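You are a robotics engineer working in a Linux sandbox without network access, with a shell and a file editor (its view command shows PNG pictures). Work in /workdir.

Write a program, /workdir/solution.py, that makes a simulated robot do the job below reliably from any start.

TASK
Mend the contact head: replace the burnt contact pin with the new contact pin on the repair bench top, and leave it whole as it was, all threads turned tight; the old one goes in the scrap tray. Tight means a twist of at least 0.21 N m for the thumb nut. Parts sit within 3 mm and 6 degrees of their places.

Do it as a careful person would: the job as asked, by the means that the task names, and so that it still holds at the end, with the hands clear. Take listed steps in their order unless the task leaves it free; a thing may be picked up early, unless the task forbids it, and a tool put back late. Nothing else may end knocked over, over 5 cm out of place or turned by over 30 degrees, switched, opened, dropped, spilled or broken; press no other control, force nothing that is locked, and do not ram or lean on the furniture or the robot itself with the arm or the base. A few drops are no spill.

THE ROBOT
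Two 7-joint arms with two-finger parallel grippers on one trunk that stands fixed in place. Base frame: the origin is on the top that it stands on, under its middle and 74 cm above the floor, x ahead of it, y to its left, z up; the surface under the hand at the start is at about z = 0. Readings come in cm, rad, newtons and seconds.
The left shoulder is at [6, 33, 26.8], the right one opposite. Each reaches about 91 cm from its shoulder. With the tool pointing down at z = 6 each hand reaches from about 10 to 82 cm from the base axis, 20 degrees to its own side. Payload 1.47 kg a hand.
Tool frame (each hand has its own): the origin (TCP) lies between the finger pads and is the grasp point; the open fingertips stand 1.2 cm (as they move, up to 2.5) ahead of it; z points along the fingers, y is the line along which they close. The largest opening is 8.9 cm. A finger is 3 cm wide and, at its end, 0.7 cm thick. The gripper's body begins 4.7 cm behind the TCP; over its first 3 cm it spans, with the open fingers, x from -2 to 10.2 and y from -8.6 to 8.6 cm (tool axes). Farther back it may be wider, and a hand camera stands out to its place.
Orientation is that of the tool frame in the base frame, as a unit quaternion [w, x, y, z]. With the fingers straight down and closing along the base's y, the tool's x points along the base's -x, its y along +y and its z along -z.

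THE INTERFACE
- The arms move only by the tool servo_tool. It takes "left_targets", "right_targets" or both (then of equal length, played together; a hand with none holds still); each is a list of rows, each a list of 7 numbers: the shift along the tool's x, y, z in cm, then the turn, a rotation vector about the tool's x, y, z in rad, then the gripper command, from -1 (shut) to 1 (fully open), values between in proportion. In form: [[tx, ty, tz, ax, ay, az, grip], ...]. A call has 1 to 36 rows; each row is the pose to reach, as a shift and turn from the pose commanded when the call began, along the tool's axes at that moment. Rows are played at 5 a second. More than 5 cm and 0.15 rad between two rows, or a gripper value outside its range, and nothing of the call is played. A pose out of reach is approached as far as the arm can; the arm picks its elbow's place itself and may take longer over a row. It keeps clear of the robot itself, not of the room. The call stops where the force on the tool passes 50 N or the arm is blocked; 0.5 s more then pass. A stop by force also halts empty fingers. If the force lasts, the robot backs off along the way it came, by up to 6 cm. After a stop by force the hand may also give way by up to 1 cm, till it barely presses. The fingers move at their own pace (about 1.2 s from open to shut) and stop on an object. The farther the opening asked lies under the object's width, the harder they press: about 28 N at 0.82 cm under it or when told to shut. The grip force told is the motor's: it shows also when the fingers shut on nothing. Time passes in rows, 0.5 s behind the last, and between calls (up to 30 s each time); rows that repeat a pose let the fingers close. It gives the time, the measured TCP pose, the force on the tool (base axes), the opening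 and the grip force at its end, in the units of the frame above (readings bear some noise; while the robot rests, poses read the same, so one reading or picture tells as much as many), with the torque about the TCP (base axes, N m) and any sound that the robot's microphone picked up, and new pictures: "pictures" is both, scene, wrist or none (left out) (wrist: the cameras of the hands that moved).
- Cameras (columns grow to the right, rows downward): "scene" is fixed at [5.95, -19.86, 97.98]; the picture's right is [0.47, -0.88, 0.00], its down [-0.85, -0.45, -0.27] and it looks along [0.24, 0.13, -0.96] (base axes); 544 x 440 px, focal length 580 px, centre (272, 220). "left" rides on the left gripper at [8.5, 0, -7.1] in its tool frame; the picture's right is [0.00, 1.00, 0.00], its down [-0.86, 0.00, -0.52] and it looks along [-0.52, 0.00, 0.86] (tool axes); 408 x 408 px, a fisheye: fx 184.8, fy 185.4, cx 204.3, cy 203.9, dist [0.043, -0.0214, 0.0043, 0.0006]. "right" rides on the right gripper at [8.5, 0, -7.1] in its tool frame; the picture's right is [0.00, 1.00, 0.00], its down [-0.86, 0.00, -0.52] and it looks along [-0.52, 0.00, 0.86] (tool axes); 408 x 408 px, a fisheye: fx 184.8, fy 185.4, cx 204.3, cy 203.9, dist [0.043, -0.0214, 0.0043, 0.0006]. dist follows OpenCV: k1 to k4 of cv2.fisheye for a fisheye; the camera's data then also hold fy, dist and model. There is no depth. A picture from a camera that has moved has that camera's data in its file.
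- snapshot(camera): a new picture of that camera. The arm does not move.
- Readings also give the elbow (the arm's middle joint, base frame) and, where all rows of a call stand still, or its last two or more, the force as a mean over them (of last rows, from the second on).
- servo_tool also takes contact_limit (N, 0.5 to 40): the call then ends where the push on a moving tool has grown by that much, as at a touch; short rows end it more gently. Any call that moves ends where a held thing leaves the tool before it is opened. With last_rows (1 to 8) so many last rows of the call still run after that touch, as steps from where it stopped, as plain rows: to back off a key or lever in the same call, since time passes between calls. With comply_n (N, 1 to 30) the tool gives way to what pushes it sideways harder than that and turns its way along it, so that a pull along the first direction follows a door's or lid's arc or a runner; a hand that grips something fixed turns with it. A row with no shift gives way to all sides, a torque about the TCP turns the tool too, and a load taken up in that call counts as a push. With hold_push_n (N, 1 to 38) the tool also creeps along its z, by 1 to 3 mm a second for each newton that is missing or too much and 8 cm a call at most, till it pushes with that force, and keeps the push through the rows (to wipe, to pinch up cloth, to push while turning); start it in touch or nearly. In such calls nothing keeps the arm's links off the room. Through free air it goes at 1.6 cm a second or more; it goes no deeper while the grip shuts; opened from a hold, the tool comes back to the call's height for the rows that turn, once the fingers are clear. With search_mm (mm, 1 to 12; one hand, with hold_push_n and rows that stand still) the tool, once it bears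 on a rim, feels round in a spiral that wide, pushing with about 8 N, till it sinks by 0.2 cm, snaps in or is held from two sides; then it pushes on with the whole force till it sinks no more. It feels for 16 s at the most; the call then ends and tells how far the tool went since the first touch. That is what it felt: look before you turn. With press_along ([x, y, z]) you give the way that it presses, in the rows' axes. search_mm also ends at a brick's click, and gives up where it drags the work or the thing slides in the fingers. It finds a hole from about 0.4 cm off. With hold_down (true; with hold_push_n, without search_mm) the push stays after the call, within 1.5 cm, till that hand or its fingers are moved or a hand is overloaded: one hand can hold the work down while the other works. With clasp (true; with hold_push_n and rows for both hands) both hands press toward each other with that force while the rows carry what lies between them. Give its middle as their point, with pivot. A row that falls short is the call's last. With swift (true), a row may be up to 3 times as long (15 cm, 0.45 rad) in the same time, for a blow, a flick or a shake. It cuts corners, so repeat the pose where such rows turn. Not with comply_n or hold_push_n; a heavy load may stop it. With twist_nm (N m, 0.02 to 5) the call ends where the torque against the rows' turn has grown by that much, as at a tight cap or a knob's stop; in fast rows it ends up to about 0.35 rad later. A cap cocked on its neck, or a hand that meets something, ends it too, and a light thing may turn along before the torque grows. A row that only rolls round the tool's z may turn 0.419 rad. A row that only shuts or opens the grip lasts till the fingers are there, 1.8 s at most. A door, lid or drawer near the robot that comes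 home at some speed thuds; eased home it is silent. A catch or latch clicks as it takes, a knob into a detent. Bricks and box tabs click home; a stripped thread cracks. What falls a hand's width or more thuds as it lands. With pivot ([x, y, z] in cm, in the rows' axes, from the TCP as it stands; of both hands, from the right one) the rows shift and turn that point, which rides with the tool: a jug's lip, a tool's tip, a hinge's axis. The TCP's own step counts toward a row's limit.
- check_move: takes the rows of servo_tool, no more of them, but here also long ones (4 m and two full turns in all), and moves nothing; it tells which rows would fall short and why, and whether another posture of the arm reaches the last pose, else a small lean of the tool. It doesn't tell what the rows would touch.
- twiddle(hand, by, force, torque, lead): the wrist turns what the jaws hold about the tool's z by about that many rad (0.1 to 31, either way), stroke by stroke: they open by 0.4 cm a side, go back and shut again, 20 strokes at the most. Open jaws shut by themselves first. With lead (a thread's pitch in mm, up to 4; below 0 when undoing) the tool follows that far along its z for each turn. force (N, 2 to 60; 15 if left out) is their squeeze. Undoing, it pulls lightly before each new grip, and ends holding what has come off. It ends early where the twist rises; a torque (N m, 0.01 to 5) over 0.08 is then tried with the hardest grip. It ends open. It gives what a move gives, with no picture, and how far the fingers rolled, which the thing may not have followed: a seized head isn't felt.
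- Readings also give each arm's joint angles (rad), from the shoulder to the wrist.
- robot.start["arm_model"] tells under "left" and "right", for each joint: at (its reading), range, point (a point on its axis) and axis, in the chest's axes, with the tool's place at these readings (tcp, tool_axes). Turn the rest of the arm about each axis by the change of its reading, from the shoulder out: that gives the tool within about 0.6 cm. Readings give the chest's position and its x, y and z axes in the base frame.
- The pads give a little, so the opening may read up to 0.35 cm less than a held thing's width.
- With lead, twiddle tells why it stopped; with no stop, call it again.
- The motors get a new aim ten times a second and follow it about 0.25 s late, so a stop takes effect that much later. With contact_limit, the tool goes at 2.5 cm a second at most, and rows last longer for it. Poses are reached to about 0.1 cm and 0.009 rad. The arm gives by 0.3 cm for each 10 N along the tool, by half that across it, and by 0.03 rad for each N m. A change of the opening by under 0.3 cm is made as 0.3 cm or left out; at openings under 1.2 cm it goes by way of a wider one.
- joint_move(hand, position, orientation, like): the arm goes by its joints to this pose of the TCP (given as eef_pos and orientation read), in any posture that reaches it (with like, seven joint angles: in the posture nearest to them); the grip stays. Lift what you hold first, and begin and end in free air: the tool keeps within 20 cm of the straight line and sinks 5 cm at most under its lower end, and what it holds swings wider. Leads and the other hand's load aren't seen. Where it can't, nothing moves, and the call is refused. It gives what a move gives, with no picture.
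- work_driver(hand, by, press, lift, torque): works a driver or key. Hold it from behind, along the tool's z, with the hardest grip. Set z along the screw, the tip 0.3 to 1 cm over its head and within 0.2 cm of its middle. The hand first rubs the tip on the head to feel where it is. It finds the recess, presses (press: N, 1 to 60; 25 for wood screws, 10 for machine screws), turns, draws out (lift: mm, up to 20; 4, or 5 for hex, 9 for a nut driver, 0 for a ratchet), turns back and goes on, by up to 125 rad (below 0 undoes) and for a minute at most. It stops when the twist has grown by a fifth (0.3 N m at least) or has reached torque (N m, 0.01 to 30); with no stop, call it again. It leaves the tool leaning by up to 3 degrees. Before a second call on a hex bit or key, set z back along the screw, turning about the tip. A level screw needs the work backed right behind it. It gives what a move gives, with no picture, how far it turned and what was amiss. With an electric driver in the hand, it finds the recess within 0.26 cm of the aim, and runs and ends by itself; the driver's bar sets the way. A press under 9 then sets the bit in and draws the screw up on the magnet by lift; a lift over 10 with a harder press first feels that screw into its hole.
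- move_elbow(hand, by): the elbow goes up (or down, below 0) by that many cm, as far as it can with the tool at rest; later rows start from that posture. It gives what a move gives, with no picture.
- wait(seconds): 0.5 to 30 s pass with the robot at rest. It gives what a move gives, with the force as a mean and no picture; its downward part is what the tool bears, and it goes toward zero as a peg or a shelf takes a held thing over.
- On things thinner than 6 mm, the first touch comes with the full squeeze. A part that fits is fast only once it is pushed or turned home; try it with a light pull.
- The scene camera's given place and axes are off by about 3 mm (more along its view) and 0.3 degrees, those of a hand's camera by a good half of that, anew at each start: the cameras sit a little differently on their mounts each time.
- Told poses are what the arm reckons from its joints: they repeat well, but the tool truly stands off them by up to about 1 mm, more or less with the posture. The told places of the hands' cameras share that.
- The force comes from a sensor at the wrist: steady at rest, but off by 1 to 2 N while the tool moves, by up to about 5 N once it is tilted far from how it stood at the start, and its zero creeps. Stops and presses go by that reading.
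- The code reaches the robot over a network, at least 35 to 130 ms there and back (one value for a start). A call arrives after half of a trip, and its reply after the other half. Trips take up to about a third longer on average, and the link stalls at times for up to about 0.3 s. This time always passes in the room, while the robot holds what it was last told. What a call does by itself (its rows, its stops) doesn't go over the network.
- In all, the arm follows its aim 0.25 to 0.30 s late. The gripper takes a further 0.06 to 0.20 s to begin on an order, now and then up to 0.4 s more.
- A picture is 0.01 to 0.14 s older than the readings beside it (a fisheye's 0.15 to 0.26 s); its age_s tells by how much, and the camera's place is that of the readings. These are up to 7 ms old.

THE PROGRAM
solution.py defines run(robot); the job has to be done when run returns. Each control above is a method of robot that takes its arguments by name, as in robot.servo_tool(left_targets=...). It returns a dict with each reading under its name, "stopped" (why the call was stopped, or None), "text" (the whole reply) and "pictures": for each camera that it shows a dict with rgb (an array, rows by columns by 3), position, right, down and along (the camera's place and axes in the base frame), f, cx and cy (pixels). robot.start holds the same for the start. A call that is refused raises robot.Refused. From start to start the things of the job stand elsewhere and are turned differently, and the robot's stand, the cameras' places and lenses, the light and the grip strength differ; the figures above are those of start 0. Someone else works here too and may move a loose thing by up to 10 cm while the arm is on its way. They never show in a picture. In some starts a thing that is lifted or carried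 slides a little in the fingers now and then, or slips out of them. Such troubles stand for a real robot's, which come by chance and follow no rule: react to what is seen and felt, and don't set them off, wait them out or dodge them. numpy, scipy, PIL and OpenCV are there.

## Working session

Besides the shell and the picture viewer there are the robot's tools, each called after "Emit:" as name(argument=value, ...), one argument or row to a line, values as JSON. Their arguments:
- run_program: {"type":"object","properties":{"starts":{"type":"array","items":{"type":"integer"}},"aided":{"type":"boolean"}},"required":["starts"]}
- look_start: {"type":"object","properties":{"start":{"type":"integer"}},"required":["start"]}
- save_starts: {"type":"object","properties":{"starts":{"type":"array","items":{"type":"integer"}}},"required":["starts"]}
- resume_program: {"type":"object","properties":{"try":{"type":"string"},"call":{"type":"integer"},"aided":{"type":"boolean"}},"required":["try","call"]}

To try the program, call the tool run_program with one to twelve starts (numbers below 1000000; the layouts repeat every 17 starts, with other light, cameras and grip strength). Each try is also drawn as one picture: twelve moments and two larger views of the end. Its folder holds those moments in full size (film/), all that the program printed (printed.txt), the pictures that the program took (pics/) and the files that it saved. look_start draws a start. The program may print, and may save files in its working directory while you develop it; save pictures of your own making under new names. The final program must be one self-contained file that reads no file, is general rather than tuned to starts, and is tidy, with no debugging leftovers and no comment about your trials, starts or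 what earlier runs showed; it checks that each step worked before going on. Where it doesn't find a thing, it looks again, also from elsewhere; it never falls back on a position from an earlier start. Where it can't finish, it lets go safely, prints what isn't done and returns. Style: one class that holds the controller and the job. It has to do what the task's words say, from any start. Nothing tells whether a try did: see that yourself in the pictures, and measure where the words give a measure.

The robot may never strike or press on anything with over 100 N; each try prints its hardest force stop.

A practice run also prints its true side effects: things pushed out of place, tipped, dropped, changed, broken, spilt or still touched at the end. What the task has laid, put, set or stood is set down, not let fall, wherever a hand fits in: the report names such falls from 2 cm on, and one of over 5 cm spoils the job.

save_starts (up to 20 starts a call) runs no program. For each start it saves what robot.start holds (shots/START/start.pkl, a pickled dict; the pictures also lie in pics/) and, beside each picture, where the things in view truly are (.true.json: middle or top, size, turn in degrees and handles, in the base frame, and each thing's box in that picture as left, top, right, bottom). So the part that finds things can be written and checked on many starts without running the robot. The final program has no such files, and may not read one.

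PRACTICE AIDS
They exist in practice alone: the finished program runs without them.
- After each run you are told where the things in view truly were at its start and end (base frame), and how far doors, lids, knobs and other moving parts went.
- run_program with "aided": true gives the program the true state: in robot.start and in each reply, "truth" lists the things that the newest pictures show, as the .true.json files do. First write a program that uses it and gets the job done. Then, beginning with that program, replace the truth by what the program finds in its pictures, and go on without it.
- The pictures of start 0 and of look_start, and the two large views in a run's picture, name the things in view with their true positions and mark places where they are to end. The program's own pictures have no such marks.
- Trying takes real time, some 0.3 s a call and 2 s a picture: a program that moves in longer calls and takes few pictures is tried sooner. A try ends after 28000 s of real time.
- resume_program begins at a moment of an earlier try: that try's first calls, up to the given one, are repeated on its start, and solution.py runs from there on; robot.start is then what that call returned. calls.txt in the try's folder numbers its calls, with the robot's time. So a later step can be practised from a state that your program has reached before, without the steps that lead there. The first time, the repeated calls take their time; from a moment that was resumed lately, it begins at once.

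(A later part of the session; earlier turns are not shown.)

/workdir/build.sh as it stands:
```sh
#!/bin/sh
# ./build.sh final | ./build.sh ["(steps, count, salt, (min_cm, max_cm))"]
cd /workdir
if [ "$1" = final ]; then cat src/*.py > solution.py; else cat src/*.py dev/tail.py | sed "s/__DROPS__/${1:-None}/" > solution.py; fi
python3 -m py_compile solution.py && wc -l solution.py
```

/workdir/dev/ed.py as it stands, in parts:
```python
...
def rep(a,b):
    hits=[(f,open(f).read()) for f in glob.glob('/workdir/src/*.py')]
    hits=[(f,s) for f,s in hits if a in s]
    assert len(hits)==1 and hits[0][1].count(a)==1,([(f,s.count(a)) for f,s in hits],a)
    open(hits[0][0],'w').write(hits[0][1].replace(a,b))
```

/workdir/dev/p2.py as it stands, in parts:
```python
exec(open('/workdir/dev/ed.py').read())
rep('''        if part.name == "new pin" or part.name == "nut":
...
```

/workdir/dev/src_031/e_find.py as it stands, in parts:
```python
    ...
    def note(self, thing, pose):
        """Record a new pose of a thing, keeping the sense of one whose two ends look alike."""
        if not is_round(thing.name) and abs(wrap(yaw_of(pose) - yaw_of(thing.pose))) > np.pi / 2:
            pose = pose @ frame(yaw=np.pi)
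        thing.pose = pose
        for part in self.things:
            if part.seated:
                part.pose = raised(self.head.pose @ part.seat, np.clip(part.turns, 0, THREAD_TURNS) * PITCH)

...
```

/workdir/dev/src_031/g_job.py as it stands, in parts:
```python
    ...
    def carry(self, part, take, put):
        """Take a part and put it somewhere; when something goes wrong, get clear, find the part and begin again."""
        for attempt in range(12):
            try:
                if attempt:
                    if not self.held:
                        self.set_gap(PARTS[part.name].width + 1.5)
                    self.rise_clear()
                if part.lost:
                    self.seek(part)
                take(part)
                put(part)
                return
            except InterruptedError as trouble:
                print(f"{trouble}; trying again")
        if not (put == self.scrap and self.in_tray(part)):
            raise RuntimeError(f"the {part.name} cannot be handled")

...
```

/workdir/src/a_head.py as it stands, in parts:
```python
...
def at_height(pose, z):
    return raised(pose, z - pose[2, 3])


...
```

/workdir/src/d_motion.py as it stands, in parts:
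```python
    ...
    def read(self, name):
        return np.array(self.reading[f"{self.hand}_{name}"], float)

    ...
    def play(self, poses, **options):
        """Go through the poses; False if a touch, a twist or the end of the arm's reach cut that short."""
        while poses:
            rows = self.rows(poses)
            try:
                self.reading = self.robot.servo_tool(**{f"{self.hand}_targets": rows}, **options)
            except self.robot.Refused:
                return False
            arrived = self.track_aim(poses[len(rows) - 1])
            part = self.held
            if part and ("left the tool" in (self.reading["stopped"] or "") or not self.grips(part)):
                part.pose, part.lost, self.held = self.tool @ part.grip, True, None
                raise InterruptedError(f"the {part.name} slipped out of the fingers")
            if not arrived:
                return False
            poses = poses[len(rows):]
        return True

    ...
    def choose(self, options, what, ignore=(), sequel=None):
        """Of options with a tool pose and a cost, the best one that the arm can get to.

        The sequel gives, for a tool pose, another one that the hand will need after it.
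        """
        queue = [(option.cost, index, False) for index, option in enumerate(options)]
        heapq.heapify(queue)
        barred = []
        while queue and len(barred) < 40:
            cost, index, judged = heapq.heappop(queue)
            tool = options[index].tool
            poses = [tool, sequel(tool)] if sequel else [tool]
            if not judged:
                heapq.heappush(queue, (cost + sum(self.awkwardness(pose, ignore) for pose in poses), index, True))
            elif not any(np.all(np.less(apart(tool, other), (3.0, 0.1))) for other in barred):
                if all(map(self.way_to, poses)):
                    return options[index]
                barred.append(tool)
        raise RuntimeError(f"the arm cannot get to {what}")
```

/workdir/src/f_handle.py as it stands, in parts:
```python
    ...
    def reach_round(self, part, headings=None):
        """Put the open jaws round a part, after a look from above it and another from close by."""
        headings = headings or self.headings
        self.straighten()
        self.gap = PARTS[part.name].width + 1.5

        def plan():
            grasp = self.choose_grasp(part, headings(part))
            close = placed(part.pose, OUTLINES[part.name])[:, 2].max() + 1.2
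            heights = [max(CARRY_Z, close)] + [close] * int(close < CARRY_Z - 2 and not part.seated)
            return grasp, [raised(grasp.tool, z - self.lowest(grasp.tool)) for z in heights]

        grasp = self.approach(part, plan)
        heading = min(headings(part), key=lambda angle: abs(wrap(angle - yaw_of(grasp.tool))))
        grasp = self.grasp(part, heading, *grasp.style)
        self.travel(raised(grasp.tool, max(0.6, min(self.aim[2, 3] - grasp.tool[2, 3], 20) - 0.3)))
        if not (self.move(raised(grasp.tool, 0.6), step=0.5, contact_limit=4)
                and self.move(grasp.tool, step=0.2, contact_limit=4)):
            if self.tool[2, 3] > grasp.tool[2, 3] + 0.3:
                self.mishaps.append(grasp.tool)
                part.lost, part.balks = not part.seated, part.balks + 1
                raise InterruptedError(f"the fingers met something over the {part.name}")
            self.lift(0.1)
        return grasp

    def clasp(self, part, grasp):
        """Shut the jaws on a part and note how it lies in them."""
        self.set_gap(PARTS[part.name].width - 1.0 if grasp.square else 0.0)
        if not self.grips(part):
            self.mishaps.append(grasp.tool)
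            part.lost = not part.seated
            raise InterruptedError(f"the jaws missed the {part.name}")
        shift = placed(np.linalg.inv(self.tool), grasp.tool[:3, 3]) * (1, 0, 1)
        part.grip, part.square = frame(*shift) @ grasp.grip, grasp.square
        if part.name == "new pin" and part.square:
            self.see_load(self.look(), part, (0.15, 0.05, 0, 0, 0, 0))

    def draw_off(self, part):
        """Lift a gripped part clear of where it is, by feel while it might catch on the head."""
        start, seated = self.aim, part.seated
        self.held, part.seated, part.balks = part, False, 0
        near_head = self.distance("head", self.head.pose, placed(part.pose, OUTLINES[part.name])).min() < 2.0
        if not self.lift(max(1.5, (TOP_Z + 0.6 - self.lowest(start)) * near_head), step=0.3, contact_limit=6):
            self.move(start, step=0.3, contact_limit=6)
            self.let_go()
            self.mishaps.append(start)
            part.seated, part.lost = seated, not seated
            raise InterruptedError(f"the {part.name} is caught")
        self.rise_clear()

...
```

```bash
cd /workdir; cat dev/ed.py; python3 - <<'E'
exec(open('/workdir/dev/ed.py').read())
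rep('''        """Record a new pose of a thing, keeping the sense of one whose two ends look alike."""''',
    '''        """Record a new pose of a thing, not under the bench top, keeping the sense of one whose ends look alike."""''')
rep('''        thing.pose = pose
        for part in self.things:''','''        thing.pose = at_height(pose, max(pose[2, 3], 0.0))
        for part in self.things:''')
rep('''raise RuntimeError(f"the arm cannot get to {what}")''','''raise InterruptedError(f"the arm cannot get to {what}")''')
rep('''                print(f"{trouble}; trying again")
''','''                print(f"{trouble}; trying again")
                part.lost = not (self.held or part.seated)
''')
rep('''part.pose, part.lost, self.held = self.tool @ part.grip, True, None''','''part.pose, self.held = self.tool @ part.grip, None''')
rep('''part.lost, part.balks = not part.seated, part.balks + 1''','''part.balks += 1''')
rep('''            part.lost = not part.seated
            raise InterruptedError(f"the jaws missed the {part.name}")''','''            raise InterruptedError(f"the jaws missed the {part.name}")''')
rep('''part.seated, part.lost = seated, not seated''','''part.seated = seated''')
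E
diff -r src dev/src_031; grep -n "\.lost" src/*.py; awk 'length>120' src/*.py
```

```text
import glob
def rep(a,b):
    hits=[(f,open(f).read()) for f in glob.glob('/workdir/src/*.py')]
    hits=[(f,s) for f,s in hits if a in s]
    assert len(hits)==1 and hits[0][1].count(a)==1,([(f,s.count(a)) for f,s in hits],a)
    open(hits[0][0],'w').write(hits[0][1].replace(a,b))
diff -r src/d_motion.py dev/src_031/d_motion.py
61c61
<                 part.pose, self.held = self.tool @ part.grip, None
---
>                 part.pose, part.lost, self.held = self.tool @ part.grip, True, None
289c289
<         raise InterruptedError(f"the arm cannot get to {what}")
---
>         raise RuntimeError(f"the arm cannot get to {what}")
diff -r src/e_find.py dev/src_031/e_find.py
31c31
<         """Record a new pose of a thing, not under the bench top, keeping the sense of one whose ends look alike."""
---
>         """Record a new pose of a thing, keeping the sense of one whose two ends look alike."""
34c34
<         thing.pose = at_height(pose, max(pose[2, 3], 0.0))
---
>         thing.pose = pose
diff -r src/f_handle.py dev/src_031/f_handle.py
86c86
<                 part.balks += 1
---
>                 part.lost, part.balks = not part.seated, part.balks + 1
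95a96
>             part.lost = not part.seated
111c112
<             part.seated = seated
---
>             part.seated, part.lost = seated, not seated
diff -r src/g_job.py dev/src_031/g_job.py
110d109
<                 part.lost = not (self.held or part.seated)
src/c_search.py:85:                  if thing is not part and not thing.lost and (thing.seated or not is_round(thing.name))]
src/e_find.py:60:                if not self.sight(other, views) and other.name in PARTS and not other.lost:
src/e_find.py:79:                thing.lost = False
src/e_find.py:139:            thing.pose, thing.lost = (head.pose, True) if pose is None else (pose, False)
src/e_find.py:143:            if thing.lost:
src/g_job.py:103:                if part.lost:
src/g_job.py:110:                part.lost = not (self.held or part.seated)
```

```bash
cd /workdir; cp -r src dev/src_033; ./build.sh "([0,1,2,2,3,3,4,5,6,6,7,7,8,9],3,11,(1,45))"
```

```text
1662 solution.py
```

Emit:
run_program(
  starts=[19,20,21,23,24,25,26,28,30,31,32,33],
  aided=true,
)

```text
start 19: the program ran to its end; ended at 1323 s after 861 calls; force stops 0; side effects: none; picture: runs/033_start19/film.png
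truly, at the start (base frame, cm): contact pin middle [20.8, 16.8, 6.3], turned -90.0 degrees; contact pin middle [20.8, 14.0, 6.3], turned -90.0 degrees; contact pin middle [19.0, -16.0, 3.1], turned 9.0 degrees; guide bar middle [20.8, 14.0, 6.1], turned -90.0 degrees; clamp bar middle [20.8, 14.0, 7.0], turned -90.0 degrees; thumb nut middle [20.8, 21.6, 8.1], turned -90.0 degrees; thumb nut middle [20.8, 6.4, 8.1], turned -90.0 degrees; burnt contact pin middle [20.8, 11.2, 6.3], turned -90.0 degrees; scrap tray top [31.8, 35.0, 0.4], turned -90.0 degrees; leaflet middle [56.1, 21.9, 13.3], turned -91.0 degrees; scrap tray middle [31.8, 35.0, 1.3], turned -90.0 degrees; contact head body middle [20.8, 14.0, 4.6], turned -90.0 degrees
truly, at the end (base frame, cm): contact pin middle [20.7, 16.8, 6.3], turned -89.0 degrees; contact pin middle [20.7, 14.0, 6.3], turned -90.0 degrees; contact pin middle [20.7, 11.1, 6.3], turned -9.0 degrees; guide bar middle [20.8, 13.9, 6.1], turned -90.0 degrees; clamp bar middle [20.8, 13.9, 7.0], turned 90.0 degrees; thumb nut middle [20.6, 21.6, 8.1], turned 6.0 degrees; thumb nut middle [20.7, 6.4, 8.1], turned -77.0 degrees; burnt contact pin middle [28.8, 33.3, 1.2], turned 160.0 degrees; scrap tray top [31.5, 33.9, 0.4], turned -92.0 degrees; contact head body middle [20.7, 14.0, 4.6], turned -90.0 degrees; scrap tray middle [31.5, 33.9, 1.3], turned -92.0 degrees; leaflet middle [56.1, 21.9, 13.3], turned -91.0 degrees
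injected drop guide bar step 3 [36.0, 41.13, 14.59]
the guide bar slipped out of the fingers; trying again
the new pin did not stay in its place; trying again
injected drop guide bar step 6 [31.39, 28.15, 14.53]
the guide bar slipped out of the fingers; trying again
injected drop clamp bar step 7 [26.25, 6.1, 14.65]
the clamp bar slipped out of the fingers; trying again
the contact head is mended
calls 861 checks 163 pics 124 clock 1323.4 real 1931

start 20: the program ran to its end; ended at 1010 s after 638 calls; force stops 0; side effects: none; picture: runs/033_start20/film.png
truly, at the start (base frame, cm): contact pin middle [20.8, 16.8, 6.3], turned -90.0 degrees; contact pin middle [20.8, 14.0, 6.3], turned -90.0 degrees; contact pin middle [20.1, -9.5, 3.1], turned 131.0 degrees; guide bar middle [20.8, 14.0, 6.1], turned -90.0 degrees; clamp bar middle [20.8, 14.0, 7.0], turned -90.0 degrees; thumb nut middle [20.8, 21.6, 8.1], turned -90.0 degrees; thumb nut middle [20.8, 6.4, 8.1], turned -90.0 degrees; burnt contact pin middle [20.8, 11.2, 6.3], turned -90.0 degrees; scrap tray top [31.8, 35.0, 0.4], turned -90.0 degrees; leaflet middle [51.5, 16.1, 13.3], turned -98.0 degrees; scrap tray middle [31.8, 35.0, 1.3], turned -90.0 degrees; contact head body middle [20.8, 14.0, 4.6], turned -90.0 degrees
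truly, at the end (base frame, cm): contact pin middle [20.8, 16.8, 6.3], turned -90.0 degrees; contact pin middle [20.8, 14.0, 6.3], turned -90.0 degrees; contact pin middle [20.8, 11.2, 6.3], turned 153.0 degrees; guide bar middle [20.8, 14.0, 6.1], turned -90.0 degrees; clamp bar middle [20.8, 14.0, 7.0], turned -90.0 degrees; thumb nut middle [20.8, 21.6, 8.1], turned 24.0 degrees; thumb nut middle [20.8, 6.4, 8.1], turned -27.0 degrees; burnt contact pin middle [31.8, 35.1, 3.5], turned -23.0 degrees; scrap tray top [31.8, 35.0, 0.4], turned -90.0 degrees; contact head body middle [20.8, 14.0, 4.6], turned -90.0 degrees; scrap tray middle [31.8, 35.0, 1.3], turned -90.0 degrees; leaflet middle [51.5, 16.1, 13.3], turned -98.0 degrees
injected drop guide bar step 6 [35.66, 35.8, 14.65]
the guide bar slipped out of the fingers; trying again
injected drop clamp bar step 7 [22.3, -17.4, 14.72]
the clamp bar slipped out of the fingers; trying again
the contact head is mended
calls 638 checks 113 pics 84 clock 1009.7 real 1512

start 21: the program ran to its end; ended at 1131 s after 697 calls; force stops 0; side effects: none; picture: runs/033_start21/film.png
truly, at the start (base frame, cm): contact pin middle [26.6, 18.4, 6.3], turned -135.0 degrees; contact pin middle [24.6, 16.4, 6.3], turned -135.0 degrees; contact pin middle [18.8, -14.6, 3.1], turned -23.0 degrees; guide bar middle [24.6, 16.4, 6.1], turned -135.0 degrees; clamp bar middle [24.6, 16.4, 7.0], turned -135.0 degrees; thumb nut middle [30.0, 21.8, 8.1], turned -135.0 degrees; thumb nut middle [19.2, 11.0, 8.1], turned -135.0 degrees; burnt contact pin middle [22.6, 14.4, 6.3], turned -135.0 degrees; scrap tray top [47.2, 23.5, 0.4], turned -135.0 degrees; leaflet middle [54.8, 1.5, 13.3], turned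 -147.0 degrees; scrap tray middle [47.2, 23.5, 1.3], turned -135.0 degrees; contact head body middle [24.6, 16.4, 4.6], turned -135.0 degrees
truly, at the end (base frame, cm): contact pin middle [26.6, 18.4, 6.3], turned -135.0 degrees; contact pin middle [24.6, 16.4, 6.3], turned -135.0 degrees; contact pin middle [22.6, 14.4, 6.3], turned -24.0 degrees; guide bar middle [24.6, 16.4, 6.1], turned -135.0 degrees; clamp bar middle [24.6, 16.4, 7.0], turned -135.0 degrees; thumb nut middle [30.0, 21.8, 8.1], turned -126.0 degrees; thumb nut middle [19.2, 11.1, 8.1], turned -1.0 degrees; burnt contact pin middle [47.3, 23.7, 3.5], turned -90.0 degrees; scrap tray top [47.3, 23.5, 0.4], turned -135.0 degrees; contact head body middle [24.6, 16.4, 4.6], turned -135.0 degrees; scrap tray middle [47.3, 23.5, 1.3], turned -135.0 degrees; leaflet middle [54.8, 1.5, 13.3], turned -147.0 degrees
injected drop clamp bar step 2 [24.57, 16.47, 14.67]
the clamp bar slipped out of the fingers; trying again
injected drop burnt pin step 4 [22.63, 14.45, 17.76]
the burnt pin slipped out of the fingers; trying again
injected drop new pin step 5 [22.56, 14.42, 17.75]
the new pin slipped out of the fingers; trying again
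the contact head is mended
calls 697 checks 140 pics 90 clock 1130.8 real 1639

start 23: the program ran to its end; ended at 1074 s after 674 calls; force stops 0; side effects: none; picture: runs/033_start23/film.png
truly, at the start (base frame, cm): contact pin middle [20.8, 16.8, 6.3], turned -90.0 degrees; contact pin middle [20.8, 14.0, 6.3], turned -90.0 degrees; contact pin middle [31.1, 17.6, 3.1], turned 174.0 degrees; guide bar middle [20.8, 14.0, 6.1], turned -90.0 degrees; clamp bar middle [20.8, 14.0, 7.0], turned -90.0 degrees; thumb nut middle [20.8, 21.6, 8.1], turned -90.0 degrees; thumb nut middle [20.8, 6.4, 8.1], turned -90.0 degrees; burnt contact pin middle [20.8, 11.2, 6.3], turned -90.0 degrees; scrap tray top [31.8, 35.0, 0.4], turned -90.0 degrees; leaflet middle [54.5, 5.5, 13.3], turned -81.0 degrees; scrap tray middle [31.8, 35.0, 1.3], turned -90.0 degrees; contact head body middle [20.8, 14.0, 4.6], turned -90.0 degrees
truly, at the end (base frame, cm): contact pin middle [20.7, 16.8, 6.3], turned -89.0 degrees; contact pin middle [20.7, 14.0, 6.3], turned -89.0 degrees; contact pin middle [20.8, 11.2, 6.3], turned 130.0 degrees; guide bar middle [20.8, 14.0, 6.1], turned -90.0 degrees; clamp bar middle [20.8, 14.0, 7.0], turned -90.0 degrees; thumb nut middle [20.7, 21.6, 8.1], turned -14.0 degrees; thumb nut middle [20.8, 6.4, 8.1], turned -29.0 degrees; burnt contact pin middle [31.8, 35.0, 3.5], turned -22.0 degrees; scrap tray top [31.8, 35.0, 0.4], turned -90.0 degrees; contact head body middle [20.7, 14.0, 4.6], turned -90.0 degrees; scrap tray middle [31.8, 35.0, 1.3], turned -90.0 degrees; leaflet middle [54.5, 5.5, 13.3], turned -81.0 degrees
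injected drop clamp bar step 2 [22.31, -13.0, 4.23]
the clamp bar slipped out of the fingers; trying again
injected drop guide bar step 6 [20.78, 14.02, 14.61]
the guide bar slipped out of the fingers; trying again
the contact head is mended
calls 674 checks 133 pics 88 clock 1073.5 real 1631

start 24: the program ran to its end; ended at 1686 s after 1155 calls; force stops 0; side effects: none; picture: runs/033_start24/film.png
truly, at the start (base frame, cm): contact pin middle [17.0, -8.8, 6.3], turned -45.0 degrees; contact pin middle [18.9, -10.8, 6.3], turned -45.0 degrees; contact pin middle [33.0, -20.2, 3.1], turned 129.0 degrees; guide bar middle [18.9, -10.8, 6.1], turned -45.0 degrees; clamp bar middle [18.9, -10.8, 7.0], turned -45.0 degrees; thumb nut middle [13.6, -5.4, 8.1], turned -45.0 degrees; thumb nut middle [24.3, -16.1, 8.1], turned -45.0 degrees; burnt contact pin middle [20.9, -12.7, 6.3], turned -45.0 degrees; leaflet middle [44.1, 5.7, 13.3], turned -51.0 degrees; contact head body middle [18.9, -10.8, 4.6], turned -45.0 degrees
truly, at the end (base frame, cm): contact pin middle [16.9, -8.9, 6.3], turned -45.0 degrees; contact pin middle [18.8, -10.9, 6.3], turned -45.0 degrees; contact pin middle [20.8, -12.9, 6.3], turned 159.0 degrees; guide bar middle [18.9, -10.8, 6.1], turned -45.0 degrees; clamp bar middle [18.9, -10.9, 7.0], turned -45.0 degrees; thumb nut middle [13.5, -5.5, 8.1], turned -19.0 degrees; thumb nut middle [24.2, -16.3, 8.1], turned 48.0 degrees; burnt contact pin middle [11.1, 12.5, 3.5], turned -21.0 degrees; scrap tray top [10.6, 13.2, 0.4], turned -43.0 degrees; contact head body middle [18.8, -10.9, 4.6], turned -45.0 degrees; leaflet middle [44.1, 5.7, 13.3], turned -51.0 degrees; scrap tray middle [10.6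, 13.2, 1.3], turned -43.0 degrees
injected drop clamp bar step 2 [35.32, -34.19, 14.59]
the clamp bar slipped out of the fingers; trying again
the guide bar slipped out of the fingers; trying again
the new pin slipped out of the fingers; trying again
the new pin slipped out of the fingers; trying again
injected drop guide bar step 6 [24.58, -14.63, 14.67]
the guide bar slipped out of the fingers; trying again
injected drop nut step 9 [19.78, -0.49, 14.66]
the nut slipped out of the fingers; trying again
the nut slipped out of the fingers; trying again
the nut slipped out of the fingers; trying again
the contact head is mended
calls 1155 checks 269 pics 149 clock 1686.4 real 2271

start 25: the program ran to its end; ended at 1168 s after 760 calls; force stops 0; side effects: none; picture: runs/033_start25/film.png
truly, at the start (base frame, cm): contact pin middle [15.8, 11.8, 6.3], turned -90.0 degrees; contact pin middle [15.8, 9.0, 6.3], turned -90.0 degrees; contact pin middle [23.5, -22.7, 3.1], turned 78.0 degrees; guide bar middle [15.8, 9.0, 6.1], turned -90.0 degrees; clamp bar middle [15.8, 9.0, 7.0], turned -90.0 degrees; thumb nut middle [15.8, 16.6, 8.1], turned -90.0 degrees; thumb nut middle [15.8, 1.4, 8.1], turned -90.0 degrees; burnt contact pin middle [15.8, 6.2, 6.3], turned -90.0 degrees; scrap tray top [26.8, 30.0, 0.4], turned -90.0 degrees; leaflet middle [52.1, 1.2, 13.3], turned -90.0 degrees; scrap tray middle [26.8, 30.0, 1.3], turned -90.0 degrees; contact head body middle [15.8, 9.0, 4.6], turned -90.0 degrees
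truly, at the end (base frame, cm): contact pin middle [15.8, 11.8, 6.3], turned -90.0 degrees; contact pin middle [15.8, 9.0, 6.3], turned -90.0 degrees; contact pin middle [15.8, 6.2, 6.3], turned 72.0 degrees; guide bar middle [15.8, 8.9, 6.1], turned -90.0 degrees; clamp bar middle [15.8, 9.0, 7.0], turned -90.0 degrees; thumb nut middle [15.8, 16.6, 8.1], turned -126.0 degrees; thumb nut middle [15.8, 1.4, 8.1], turned -86.0 degrees; burnt contact pin middle [26.8, 30.0, 3.5], turned -23.0 degrees; scrap tray top [26.8, 30.0, 0.4], turned -90.0 degrees; contact head body middle [15.8, 9.0, 4.6], turned -90.0 degrees; scrap tray middle [26.8, 30.0, 1.3], turned -90.0 degrees; leaflet middle [52.1, 1.2, 13.3], turned -90.0 degrees
injected drop nut step 1 [15.84, 16.56, 14.81]
the nut slipped out of the fingers; trying again
injected drop guide bar step 3 [39.75, 36.02, 14.71]
the guide bar slipped out of the fingers; trying again
the guide bar slipped out of the fingers; trying again
injected drop clamp bar step 7 [33.82, -13.46, 14.66]
the clamp bar slipped out of the fingers; trying again
the contact head is mended
calls 760 checks 143 pics 102 clock 1167.6 real 1696

start 26: the program ran to its end; ended at 903 s after 566 calls; force stops 0; side effects: none; picture: runs/033_start26/film.png
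truly, at the start (base frame, cm): contact pin middle [24.0, -15.8, 6.3], turned -45.0 degrees; contact pin middle [26.0, -17.8, 6.3], turned -45.0 degrees; contact pin middle [38.7, -12.2, 3.1], turned -84.0 degrees; guide bar middle [26.0, -17.8, 6.1], turned -45.0 degrees; clamp bar middle [26.0, -17.8, 7.0], turned -45.0 degrees; thumb nut middle [20.6, -12.4, 8.1], turned -45.0 degrees; thumb nut middle [31.4, -23.2, 8.1], turned -45.0 degrees; burnt contact pin middle [28.0, -19.8, 6.3], turned -45.0 degrees; scrap tray top [19.0, 4.8, 0.4], turned -45.0 degrees; leaflet middle [50.1, 2.4, 13.3], turned -47.0 degrees; contact head body middle [26.0, -17.8, 4.6], turned -45.0 degrees; scrap tray middle [19.0, 4.8, 1.3], turned -45.0 degrees
truly, at the end (base frame, cm): contact pin middle [24.0, -15.7, 6.3], turned -45.0 degrees; contact pin middle [26.0, -17.7, 6.3], turned -45.0 degrees; contact pin middle [28.0, -19.7, 6.3], turned -85.0 degrees; guide bar middle [26.0, -17.7, 6.1], turned -45.0 degrees; clamp bar middle [26.0, -17.7, 7.0], turned -45.0 degrees; thumb nut middle [20.6, -12.4, 8.1], turned -17.0 degrees; thumb nut middle [31.4, -23.1, 8.1], turned 32.0 degrees; burnt contact pin middle [19.0, 5.0, 3.5], turned 0.0 degrees; scrap tray top [19.0, 4.8, 0.4], turned -45.0 degrees; contact head body middle [26.0, -17.7, 4.6], turned -45.0 degrees; scrap tray middle [19.0, 4.8, 1.3], turned -45.0 degrees; leaflet middle [50.1, 2.4, 13.3], turned -47.0 degrees
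injected drop guide bar step 6 [31.89, -49.05, 12.6]
the guide bar slipped out of the fingers; trying again
injected drop clamp bar step 7 [34.91, -38.42, 12.55]
the clamp bar slipped out of the fingers; trying again
the contact head is mended
calls 566 checks 92 pics 73 clock 902.8 real 1367

start 28: the program ran to its end; ended at 1135 s after 717 calls; force stops 0; side effects: none; picture: runs/033_start28/film.png
truly, at the start (base frame, cm): contact pin middle [17.0, -8.8, 6.3], turned -45.0 degrees; contact pin middle [18.9, -10.8, 6.3], turned -45.0 degrees; contact pin middle [29.2, -25.2, 3.1], turned -7.0 degrees; guide bar middle [18.9, -10.8, 6.1], turned -45.0 degrees; clamp bar middle [18.9, -10.8, 7.0], turned -45.0 degrees; thumb nut middle [13.6, -5.4, 8.1], turned -45.0 degrees; thumb nut middle [24.3, -16.1, 8.1], turned -45.0 degrees; burnt contact pin middle [20.9, -12.7, 6.3], turned -45.0 degrees; scrap tray top [11.9, 11.9, 0.4], turned -45.0 degrees; leaflet middle [43.6, 0.0, 13.3], turned -31.0 degrees; contact head body middle [18.9, -10.8, 4.6], turned -45.0 degrees
truly, at the end (base frame, cm): contact pin middle [17.0, -8.8, 6.3], turned -47.0 degrees; contact pin middle [19.0, -10.8, 6.3], turned -46.0 degrees; contact pin middle [21.0, -12.8, 6.3], turned 36.0 degrees; guide bar middle [19.0, -10.8, 6.1], turned -45.0 degrees; clamp bar middle [19.0, -10.8, 7.0], turned -45.0 degrees; thumb nut middle [13.6, -5.4, 8.1], turned 23.0 degrees; thumb nut middle [24.4, -16.2, 8.1], turned 108.0 degrees; burnt contact pin middle [11.8, 11.9, 3.5], turned -22.0 degrees; scrap tray top [11.9, 11.9, 0.4], turned -45.0 degrees; contact head body middle [19.0, -10.8, 4.6], turned -45.0 degrees; leaflet middle [43.6, 0.0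, 13.3], turned -31.0 degrees; scrap tray middle [11.9, 11.9, 1.3], turned -45.0 degrees
injected drop clamp bar step 2 [34.04, -42.25, 11.23]
the clamp bar slipped out of the fingers; trying again
injected drop guide bar step 6 [39.45, -36.87, 14.6]
the guide bar slipped out of the fingers; trying again
injected drop clamp bar step 7 [20.89, -11.77, 14.71]
the clamp bar slipped out of the fingers; trying again
the contact head is mended
calls 717 checks 135 pics 95 clock 1135.2 real 1697

start 30: the program ran to its end; ended at 916 s after 572 calls; force stops 0; side effects: none; picture: runs/033_start30/film.png
truly, at the start (base frame, cm): contact pin middle [20.8, 16.8, 6.3], turned -90.0 degrees; contact pin middle [20.8, 14.0, 6.3], turned -90.0 degrees; contact pin middle [23.6, -9.3, 3.1], turned -167.0 degrees; guide bar middle [20.8, 14.0, 6.1], turned -90.0 degrees; clamp bar middle [20.8, 14.0, 7.0], turned -90.0 degrees; thumb nut middle [20.8, 21.6, 8.1], turned -90.0 degrees; thumb nut middle [20.8, 6.4, 8.1], turned -90.0 degrees; burnt contact pin middle [20.8, 11.2, 6.3], turned -90.0 degrees; scrap tray top [31.8, 35.0, 0.4], turned -90.0 degrees; scrap tray middle [31.8, 35.0, 1.3], turned -90.0 degrees; leaflet middle [55.3, 19.9, 13.3], turned -95.0 degrees; contact head body middle [20.8, 14.0, 4.6], turned -90.0 degrees
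truly, at the end (base frame, cm): contact pin middle [20.8, 16.7, 6.3], turned -90.0 degrees; contact pin middle [20.8, 13.9, 6.3], turned -90.0 degrees; contact pin middle [20.8, 11.1, 6.3], turned -167.0 degrees; guide bar middle [20.8, 13.9, 6.1], turned -90.0 degrees; clamp bar middle [20.8, 14.0, 7.0], turned -90.0 degrees; thumb nut middle [20.8, 21.6, 8.1], turned 2.0 degrees; thumb nut middle [20.8, 6.4, 8.1], turned 16.0 degrees; burnt contact pin middle [31.8, 35.0, 3.5], turned -22.0 degrees; scrap tray top [31.8, 35.0, 0.4], turned -90.0 degrees; contact head body middle [20.8, 14.0, 4.6], turned -90.0 degrees; scrap tray middle [31.8, 35.0, 1.3], turned -90.0 degrees; leaflet middle [55.3, 19.9, 13.3], turned -95.0 degrees
injected drop clamp bar step 2 [25.59, -7.78, 14.54]
the clamp bar slipped out of the fingers; trying again
the contact head is mended
calls 572 checks 106 pics 74 clock 915.6 real 1382

start 31: the program ran to its end; ended at 1303 s after 831 calls; force stops 0; side effects: none; picture: runs/033_start31/film.png
truly, at the start (base frame, cm): contact pin middle [24.0, -15.8, 6.3], turned -45.0 degrees; contact pin middle [26.0, -17.8, 6.3], turned -45.0 degrees; contact pin middle [35.2, -8.6, 3.1], turned 141.0 degrees; guide bar middle [26.0, -17.8, 6.1], turned -45.0 degrees; clamp bar middle [26.0, -17.8, 7.0], turned -45.0 degrees; thumb nut middle [20.6, -12.4, 8.1], turned -45.0 degrees; thumb nut middle [31.4, -23.2, 8.1], turned -45.0 degrees; burnt contact pin middle [28.0, -19.8, 6.3], turned -45.0 degrees; scrap tray top [19.0, 4.8, 0.4], turned -45.0 degrees; leaflet middle [56.8, 1.0, 13.3], turned -48.0 degrees; contact head body middle [26.0, -17.8, 4.6], turned -45.0 degrees; scrap tray middle [19.0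, 4.8, 1.3], turned -45.0 degrees
truly, at the end (base frame, cm): contact pin middle [24.0, -16.0, 6.3], turned -45.0 degrees; contact pin middle [26.0, -18.0, 6.3], turned -45.0 degrees; contact pin middle [28.0, -20.0, 6.3], turned 95.0 degrees; guide bar middle [26.1, -18.0, 6.1], turned -45.0 degrees; clamp bar middle [26.1, -18.0, 7.0], turned -45.0 degrees; thumb nut middle [20.6, -12.6, 8.1], turned 32.0 degrees; thumb nut middle [31.4, -23.4, 8.1], turned 30.0 degrees; burnt contact pin middle [19.0, 4.8, 3.5], turned 2.0 degrees; scrap tray top [19.0, 4.8, 0.4], turned -45.0 degrees; contact head body middle [26.0, -18.0, 4.6], turned -45.0 degrees; scrap tray middle [19.0, 4.8, 1.3], turned -45.0 degrees; leaflet middle [56.8, 1.0, 13.3], turned -48.0 degrees
injected drop clamp bar step 2 [33.58, -24.45, 14.69]
the clamp bar slipped out of the fingers; trying again
injected drop burnt pin step 4 [19.02, 4.71, 9.56]
the burnt pin slipped out of the fingers; trying again
injected drop guide bar step 6 [35.47, -15.59, 14.56]
the guide bar slipped out of the fingers; trying again
the fingers met something over the guide bar; trying again
the fingers met something over the guide bar; trying again
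the contact head is mended
calls 831 checks 164 pics 113 clock 1303.2 real 1864

start 32: the program ran to its end; ended at 877 s after 651 calls; force stops 0; side effects: ch nut1 on the floor; picture: runs/033_start32/film.png
truly, at the start (base frame, cm): contact pin middle [20.8, -3.2, 6.3], turned -90.0 degrees; contact pin middle [20.8, -6.0, 6.3], turned -90.0 degrees; contact pin middle [10.7, -13.5, 3.1], turned -143.0 degrees; guide bar middle [20.8, -6.0, 6.1], turned -90.0 degrees; clamp bar middle [20.8, -6.0, 7.0], turned -90.0 degrees; thumb nut middle [20.8, 1.6, 8.1], turned -90.0 degrees; thumb nut middle [20.8, -13.6, 8.1], turned -90.0 degrees; burnt contact pin middle [20.8, -8.8, 6.3], turned -90.0 degrees; scrap tray top [34.1, -12.9, 0.4], turned 91.0 degrees; leaflet middle [54.4, -11.0, 13.3], turned -89.0 degrees; scrap tray middle [34.1, -12.9, 1.3], turned 91.0 degrees; contact head body middle [20.8, -6.0, 4.6], turned -90.0 degrees
truly, at the end (base frame, cm): contact pin middle [20.9, -3.2, 6.3], turned -90.0 degrees; contact pin middle [20.9, -6.0, 6.3], turned -90.0 degrees; contact pin middle [20.9, -8.8, 6.3], turned -165.0 degrees; guide bar middle [20.9, -6.0, 6.1], turned -89.0 degrees; clamp bar middle [20.9, -6.1, 7.0], turned -89.0 degrees; thumb nut middle [22.6, 10.5, 0.8], turned -175.0 degrees; thumb nut middle [-110.7, 30.9, -72.5], turned -18.0 degrees; burnt contact pin middle [34.3, -12.8, 3.5], turned -112.0 degrees; scrap tray top [34.1, -12.9, 0.4], turned 91.0 degrees; scrap tray middle [34.1, -12.9, 1.3], turned 91.0 degrees; leaflet middle [54.4, -11.0, 13.3], turned -89.0 degrees; contact head body middle [20.9, -6.0, 4.6], turned -90.0 degrees
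injected drop guide bar step 3 [20.99, -6.12, 14.61]
the guide bar slipped out of the fingers; trying again
injected drop guide bar step 6 [34.56, -34.71, 14.62]
the guide bar slipped out of the fingers; trying again
injected drop nut step 8 [20.57, -13.91, 11.41]
the nut slipped out of the fingers; trying again
stopped: the nut is nowhere to be seen
not done: screw the nut tight; screw the nut tight
calls 651 checks 136 pics 95 clock 877.1 real 1246

start 33: the program ran to its end; ended at 1028 s after 668 calls; force stops 0; side effects: none; picture: runs/033_start33/film.png
truly, at the start (base frame, cm): contact pin middle [20.8, -3.2, 6.3], turned -90.0 degrees; contact pin middle [20.8, -6.0, 6.3], turned -90.0 degrees; contact pin middle [27.8, -36.6, 3.1], turned 114.0 degrees; guide bar middle [20.8, -6.0, 6.1], turned -90.0 degrees; clamp bar middle [20.8, -6.0, 7.0], turned -90.0 degrees; thumb nut middle [20.8, 1.6, 8.1], turned -90.0 degrees; thumb nut middle [20.8, -13.6, 8.1], turned -90.0 degrees; burnt contact pin middle [20.8, -8.8, 6.3], turned -90.0 degrees; scrap tray top [36.6, -12.7, 0.4], turned -117.0 degrees; leaflet middle [56.9, -0.7, 13.3], turned -92.0 degrees; scrap tray middle [36.6, -12.7, 1.3], turned -117.0 degrees; contact head body middle [20.8, -6.0, 4.6], turned -90.0 degrees
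truly, at the end (base frame, cm): contact pin middle [20.8, -3.3, 6.3], turned -90.0 degrees; contact pin middle [20.8, -6.1, 6.3], turned -90.0 degrees; contact pin middle [20.9, -8.9, 6.3], turned 137.0 degrees; guide bar middle [20.9, -6.0, 6.1], turned -90.0 degrees; clamp bar middle [20.9, -6.1, 7.0], turned -90.0 degrees; thumb nut middle [20.8, 1.5, 8.1], turned 1.0 degrees; thumb nut middle [20.8, -13.7, 8.1], turned 16.0 degrees; burnt contact pin middle [36.6, -12.8, 3.5], turned -113.0 degrees; scrap tray top [36.6, -12.7, 0.4], turned -117.0 degrees; contact head body middle [20.8, -6.1, 4.6], turned -90.0 degrees; scrap tray middle [36.6, -12.7, 1.3], turned -117.0 degrees; leaflet middle [56.9, -0.7, 13.3], turned -92.0 degrees
injected drop clamp bar step 2 [20.77, 16.45, 2.44]
the clamp bar slipped out of the fingers; trying again
injected drop burnt pin step 4 [36.84, -12.81, 11.13]
the burnt pin slipped out of the fingers; trying again
injected drop clamp bar step 7 [21.63, 0.14, 14.59]
the clamp bar slipped out of the fingers; trying again
the contact head is mended
calls 668 checks 129 pics 89 clock 1028.1 real 1542
```

```bash
cd /workdir; awk '/> carry new pin/{f=1} /> carry guide bar/{if(f&&g)exit; } /> carry new pin/{g=1} f' runs/033_start19/trace.txt | grep -v "PIC\|check_move\|servo 1 " | cut -c1-170 | tail -62 | head -50; echo ......; grep -n "TRUE clamp\|located\|grasp \|INJ" runs/033_start19/trace.txt | tail -16 | cut -c1-150
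```

```text
    #478 739 servo 5 [39.54, 14.3, 7.29] F [0.8, -0.6, -0.4] Tz 0.0 gap 1.21 24.8 J5-7 -0.0 0.6 -2.24 
    #479 741 servo 5 [39.55, 14.35, 17.8] F [0.4, -0.4, -0.6] Tz 0.0 gap 1.21 25.0 J5-7 -0.1 0.9 -2.16 
  > refit new pin
    > insert new pin
      #482 744 servo 12 [20.74, 11.03, 17.77] F [0.8, -0.6, 0.0] Tz 0.0 gap 1.21 24.7 J5-7 0.1 1.1 -0.67 
           TRUE contact pin [20.8, 10.9, 15.1] 0 0 [12.0, 18.2]
        fit head [20.65 13.99 0.01|yaw 90.2 tilt 0.0] 0.89
      > line_up new pin
             TRUE contact pin [20.7, 11.1, 15.1] 0 0 [12.0, 18.2]
          grip [-0.06 -0.00 5.76|yaw 0.0 tilt 0.0]
          fit head [20.67 13.99 0.02|yaw 90.2 tilt 0.0] 0.90
        #489 752 servo 12 [20.65, 11.1, 11.89] F [0.7, -0.3, -0.2] Tz 0.0 gap 1.21 24.9 J5-7 0.1 0.8 -0.67 
             TRUE contact pin [20.7, 16.8, 6.3] 0 0 [3.2, 9.4]
             TRUE contact pin [20.7, 14.0, 6.3] 0 0 [3.2, 9.4]
             TRUE contact pin [20.7, 11.0, 9.2] 0 0 [6.1, 12.3]
          grip [-0.06 -0.00 5.85|yaw 0.0 tilt 0.0]
          fit head [20.64 14.00 0.02|yaw 90.2 tilt 0.0] 0.95
      #492 756 servo 22 [20.66, 11.09, 10.77] F [0.4, -0.5, 0.4] Tz 0.0 gap 1.21 24.4 J5-7 0.1 0.8 -0.67  row 10 (left hand): changed by as much as was asked
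      #493 757 servo 15 [20.67, 11.07, 10.77] F [0.2, -0.4, 0.5] Tz 0.01 gap 1.21 24.6 J5-7 0.1 0.8 -0.67  row 3 (left hand): changed by as much as was asked
      #494 758 servo 5 [20.64, 11.1, 12.16] F [0.5, -0.5, -0.3] Tz 0.0 gap 1.21 25.0 J5-7 0.1 0.8 -0.67 
      > line_up new pin
             TRUE contact pin [20.7, 11.0, 9.5] 0 0 [6.4, 12.6]
          grip [-0.06 -0.00 5.84|yaw 0.0 tilt 0.0]
          fit head [20.65 14.02 0.01|yaw 90.2 tilt 0.0] 0.94
          grip [-0.06 -0.00 5.86|yaw 0.0 tilt 0.0]
          fit head [20.65 13.98 -0.01|yaw 90.2 tilt 0.0] 0.94
          grip [-0.06 -0.00 5.90|yaw 0.0 tilt 0.0]
          fit head [20.65 13.98 -0.01|yaw 90.2 tilt 0.0] 0.94
          grip [-0.06 -0.00 5.82|yaw 0.0 tilt 0.0]
          fit head [20.63 14.01 0.01|yaw 90.2 tilt 0.0] 0.94
          grip [-0.06 -0.00 5.87|yaw 0.0 tilt 0.0]
          fit head [20.65 14.00 0.01|yaw 90.2 tilt 0.0] 0.95
      #509 772 servo 23 [20.68, 11.25, 10.65] F [0.7, 0.4, -0.1] Tz 0.01 gap 1.21 24.4 J5-7 0.1 0.8 -0.67  row 11 (left hand): changed by as much as was asked
      #510 773 servo 14 [20.67, 11.22, 10.6] F [0.3, -0.1, -0.6] Tz 0.0 gap 1.21 24.8 J5-7 0.1 0.8 -0.67  row 3 (left hand): changed by as much as was asked
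      #511 775 servo 6 [20.69, 11.15, 12.18] F [0.2, -0.4, -0.4] Tz 0.01 gap 1.21 25.2 J5-7 0.1 0.8 -0.67 
      > line_up new pin
          grip [-0.06 -0.00 5.88|yaw 0.0 tilt 0.0]
          fit head [20.65 14.01 0.00|yaw 90.2 tilt 0.0] 0.94
          grip [-0.06 -0.00 5.91|yaw 0.0 tilt 0.0]
          fit head [20.64 14.01 -0.00|yaw 90.2 tilt 0.0] 0.95
      #517 782 servo 23 [20.68, 10.95, 10.76] F [0.4, -0.1, 0.7] Tz 0.01 gap 1.21 24.7 J5-7 0.1 0.8 -0.67  row 11 (left hand): changed by as much as was asked
      #518 783 servo 14 [20.68, 10.94, 10.76] F [0.1, 0.2, 0.7] Tz 0.0 gap 1.21 25.2 J5-7 0.1 0.8 -0.67  row 3 (left hand): changed by as much as was asked
      #519 785 servo 5 [20.63, 11.0, 12.19] F [0.5, 0.0, -0.3] Tz 0.0 gap 1.21 24.3 J5-7 0.1 0.8 -0.67 
      > line_up new pin
          grip [-0.06 -0.00 5.93|yaw 0.0 tilt 0.0]
          fit head [20.65 14.01 0.00|yaw 90.2 tilt 0.0] 0.94
             TRUE contact pin [20.7, 11.2, 9.4] 0 1 [6.3, 12.5]
          grip [-0.06 -0.00 5.91|yaw 0.0 tilt 0.0]
          fit head [20.63 14.01 -0.01|yaw 90.2 tilt 0.0] 0.95
             TRUE contact pin [20.7, 16.8, 6.3] 0 0 [3.2, 9.4]
......
581:      grasp [0. 0. 0.] heading 33 cost 0.8 True awk 0.2
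598:         INJECTED DROP guide bar
624:      located None
625:      located [32.33 29.72 2.51|yaw 130.5 tilt 2.6]
627:      grasp [0. 0. 0.] heading -49 cost 0.5 True awk 1.3
673:      grasp [0. 0. 0.] heading 66 cost 1.2 True awk 0.4
690:         INJECTED DROP clamp bar
698:         TRUE clamp bar [36.2, -4.1, 0.4] -112.0 180 [0.0, 0.8]
712:      located [35.96 -4.11 0.28|yaw 67.6 tilt 21.0]
726:      located [36.08 -4.15 -0.02|yaw 67.3 tilt 0.0]
728:      grasp [0. 0. 0.] heading 67 cost 1.2 True awk 0.4
748:           TRUE clamp bar [20.7, 13.9, 12.4] 90.0 180 [12.0, 12.9]
757:             TRUE clamp bar [20.8, 14.0, 10.3] 90.0 180 [9.9, 10.7]
769:         TRUE clamp bar [20.8, 14.0, 7.0] 91.0 180 [6.6, 7.4]
778:      grasp [0. 0. 0.] heading 0 cost 0.0 True awk 0.1
851:      grasp [0. 0. 0.] heading -45 cost 0.0 True awk 0.3
```

```bash
cd /workdir; awk '/> carry new pin/{f=1} /> carry guide bar/{if(f&&g)exit; } /> carry new pin/{g=1} f' runs/033_start19/trace.txt | grep -v "PIC\|check_move\|servo 1 " | cut -c1-170 | grep -v "fit head\|grip \[" > /tmp/a.txt; wc -l /tmp/a.txt; head -75 /tmp/a.txt; for f in runs/03[0-3]_*/trace.txt; do echo -n "$(grep -c '> line_up new pin' $f) "; done
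```

```text
142 /tmp/a.txt
> carry new pin
  > reach_round new pin
      grasp [0. 0. 0.] heading -113 cost 0.0 True awk 0.1
    #282 481 servo 19 [18.62, -16.21, 14.62] F [0.0, -0.6, 0.3] Tz 0.0 gap 2.81 0.0 J5-7 -0.2 0.9 -0.52 
      fit new pin [18.92 -15.88 -0.00|yaw 1.7 tilt 0.0] 0.93
    #286 486 servo 10 [18.72, -16.19, 9.77] F [-0.1, -0.7, 0.5] Tz 0.0 gap 2.81 0.0 J5-7 -0.2 0.8 -0.47 
      fit new pin [18.94 -15.82 -0.00|yaw 1.0 tilt 0.0] 0.89
    #290 490 servo 7 [18.84, -15.84, 6.37] F [0.6, -0.6, 0.4] Tz 0.0 gap 2.81 0.0 J5-7 -0.3 0.7 -0.44 
    #291 492 servo 4 [18.98, -15.82, 5.73] F [0.5, -0.4, 0.2] Tz 0.0 gap 2.81 0.0 J5-7 -0.3 0.7 -0.44 
  #292 493 servo 3 [18.98, -15.82, 5.73] F [0.5, -0.5, 0.3] Tz 0.0 gap 1.21 24.7 J5-7 -0.3 0.7 -0.43 
  > draw_off new pin
    #295 496 servo 5 [18.99, -15.87, 7.33] F [0.7, -0.4, -0.6] Tz -0.01 gap 1.21 25.1 J5-7 -0.3 0.7 -0.45 
    #296 498 servo 5 [18.99, -15.79, 17.77] F [0.2, -0.6, -0.3] Tz -0.01 gap 1.21 24.9 J5-7 -0.1 1.0 -0.55 
  > refit new pin
    > insert new pin
      #299 501 servo 10 [20.76, 11.21, 17.77] F [0.6, -0.4, -0.2] Tz 0.0 gap 1.21 24.7 J5-7 0.2 1.1 -0.81 
           TRUE contact pin [20.8, 11.1, 15.1] 0 0 [12.0, 18.2]
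      > line_up new pin
        #306 509 servo 12 [20.74, 11.26, 11.79] F [0.1, -0.4, 0.0] Tz 0.0 gap 1.21 24.9 J5-7 0.3 0.8 -0.81 
             TRUE contact pin [20.8, 11.1, 9.2] 0 0 [6.1, 12.3]
      #309 513 servo 22 [20.75, 11.25, 10.62] F [0.0, -0.1, 0.3] Tz 0.0 gap 1.21 24.8 J5-7 0.3 0.8 -0.80  row 10 (left hand): changed by as much as was asked
      #310 514 servo 14 [20.75, 11.25, 10.61] F [0.1, 0.0, 0.8] Tz 0.0 gap 1.21 25.2 J5-7 0.3 0.8 -0.80  row 3 (left hand): changed by as much as was asked
      #311 516 servo 5 [20.73, 11.25, 12.09] F [0.1, -0.8, -0.5] Tz 0.0 gap 1.21 25.0 J5-7 0.3 0.9 -0.80 
      > line_up new pin
             TRUE contact pin [20.7, 16.8, 6.3] 0 0 [3.2, 9.4]
             TRUE contact pin [20.7, 14.0, 6.3] 0 0 [3.2, 9.4]
             TRUE contact pin [20.8, 11.1, 9.5] 0 0 [6.4, 12.6]
      #314 520 servo 24 [20.74, 11.25, 10.59] F [0.5, -0.3, 0.3] Tz -0.01 gap 1.21 25.2 J5-7 0.3 0.8 -0.80  row 12 (left hand): changed by as much as was asked
      #315 521 servo 14 [20.74, 11.24, 10.56] F [0.4, -0.5, -0.1] Tz 0.0 gap 1.21 25.1 J5-7 0.3 0.8 -0.80  row 3 (left hand): changed by as much as was asked
      #316 523 servo 6 [20.72, 11.22, 12.18] F [0.3, -0.1, -0.2] Tz -0.01 gap 1.21 25.0 J5-7 0.3 0.9 -0.80 
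      > line_up new pin
        #322 528 servo 2 [20.76, 11.12, 12.76] F [0.5, -0.6, -0.5] Tz -0.01 gap 1.21 24.8 J5-7 0.3 0.9 -0.79 
             TRUE contact pin [20.8, 11.0, 10.1] 0 1 [7.0, 13.2]
      #328 536 servo 23 [20.7, 11.1, 10.73] F [0.3, 0.2, 0.5] Tz 0.0 gap 1.21 24.7 J5-7 0.3 0.8 -0.80  row 16 (left hand): changed by as much as was asked
      #329 538 servo 3 [20.7, 11.1, 10.73] F [0.3, -0.1, 0.1] Tz 0.0 gap 2.48 0.0 J5-7 0.3 0.8 -0.80 
    #330 538 servo 2 [20.63, 11.15, 14.43] F [0.1, -0.3, -0.3] Tz 0.0 gap 2.48 0.1 J5-7 0.3 1.0 -0.80 
    #333 540 servo 4 [20.63, 11.22, 15.01] F [0.2, -0.1, 0.2] Tz 0.0 gap 2.48 0.1 J5-7 0.2 1.0 -0.97 
         TRUE contact pin [40.0, 13.4, 0.8] 0 95 [-0.6, 2.3]
    #339 546 servo 15 [20.66, 11.2, 14.96] F [0.0, -0.6, 0.2] Tz 0.0 gap 2.48 0.0 J5-7 0.5 1.1 0.40 
         TRUE contact pin [20.7, 16.8, 6.3] 0 0 [3.2, 9.4]
         TRUE contact pin [20.7, 14.0, 6.3] 0 0 [3.2, 9.4]
        fit new pin [20.67 11.58 3.22|yaw 90.2 tilt 0.0] 0.16
      seated new pin False like 0.04
    > seek new pin
      #345 552 servo 14 [20.68, 11.19, 17.01] F [0.0, -0.6, 0.3] Tz -0.01 gap 2.48 0.1 J5-7 0.7 1.3 1.71 
      #351 558 servo 14 [20.66, 11.16, 17.01] F [0.3, -0.4, 0.3] Tz -0.01 gap 2.48 0.1 J5-7 0.5 1.1 0.41 
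      #357 564 servo 15 [20.66, 11.24, 16.99] F [0.4, -0.2, 0.4] Tz -0.01 gap 2.48 0.0 J5-7 0.2 1.0 -0.97 
      #363 570 servo 14 [20.62, 11.2, 17.01] F [0.4, -0.6, 0.1] Tz 0.0 gap 2.48 0.0 J5-7 -0.1 1.0 -2.30 
        fit nut [34.10 6.28 -0.04|yaw 76.5 tilt 0.0] 0.99
        fit nut [34.26 21.53 -0.03|yaw 98.2 tilt 0.0] 0.99
        located [40.85 16.23 1.03|yaw 72.6 tilt 94.3]
      #369 584 servo 9 [40.93, 16.26, 17.08] F [0.1, -0.5, 0.3] Tz 0.01 gap 2.48 0.0 J5-7 -0.1 0.9 -2.28 
      #375 590 servo 14 [40.88, 16.22, 17.02] F [0.3, -0.1, 0.2] Tz 0.0 gap 2.48 0.0 J5-7 -0.0 0.9 -0.77 
      #381 597 servo 14 [34.01, 17.9, 16.98] F [0.1, -0.2, 0.0] Tz 0.0 gap 2.48 0.1 J5-7 0.1 1.0 0.74 
      #387 603 servo 15 [40.85, 16.21, 17.03] F [-0.1, -0.1, 0.3] Tz 0.0 gap 2.48 0.1 J5-7 0.1 0.9 2.27 
        fit nut [34.07 6.31 -0.01|yaw 76.8 tilt 0.0] 1.00
        fit nut [34.25 21.54 -0.00|yaw 99.7 tilt 0.0] 1.00
        located [40.77 16.24 1.03|yaw 73.0 tilt 94.3]
    !! the new pin did not stay in its place
  #391 616 servo 3 [40.83, 16.22, 17.03] F [-0.1, -0.2, 0.4] Tz 0.0 gap 2.81 0.0 J5-7 0.1 0.9 2.27 
  > seek new pin
    #399 623 servo 15 [33.95, 17.89, 17.01] F [0.2, -0.4, 0.3] Tz 0.01 gap 2.81 0.0 J5-7 0.1 0.9 0.73 
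    #405 630 servo 14 [40.81, 16.18, 17.0] F [0.0, -0.2, 0.4] Tz 0.01 gap 2.81 0.1 J5-7 -0.0 0.9 -0.76 
    #411 636 servo 14 [40.77, 16.24, 17.01] F [0.4, -0.3, 0.3] Tz 0.0 gap 2.81 0.0 J5-7 -0.1 0.9 -2.29 
      fit nut [34.05 6.32 0.00|yaw 76.6 tilt 0.0] 0.99
      fit nut [34.23 21.56 -0.01|yaw 100.2 tilt 0.0] 1.00
      located [40.74 16.24 1.03|yaw 73.1 tilt 94.3]
  > reach_round new pin
      grasp [-0.49  1.    0.  ] heading -107 cost 2.5 False awk 0.4
    #417 651 servo 13 [39.44, 11.81, 14.89] F [0.2, -0.3, 0.2] Tz 0.04 gap 2.81 0.1 J5-7 -0.5 1.1 -0.81 
      fit new pin [40.77 16.30 1.02|yaw 73.1 tilt 94.3] 0.91
    #421 657 servo 19 [39.42, 11.91, 5.78] F [0.3, -0.6, 0.2] Tz 0.04 gap 2.81 0.1 J5-7 -0.5 0.9 -0.70 
      fit new pin [40.76 16.30 1.03|yaw 73.3 tilt 94.3] 0.86
    #425 661 servo 4 [39.44, 11.95, 3.62] F [0.5, -0.7, 0.5] Tz 0.06 gap 2.81 0.1 J5-7 -0.6 0.9 -0.67 
    #426 662 servo 3 [39.46, 11.9, 3.03] F [0.3, -0.6, 0.1] Tz 0.05 gap 2.81 0.1 J5-7 -0.6 0.8 -0.66 
1 1 1 2 4 1 1 1 1 1 1 8 1 2 2 0 1 1 12 1 2 1 7 1 1 4 1 2 2 2 1 2 2 1 
```

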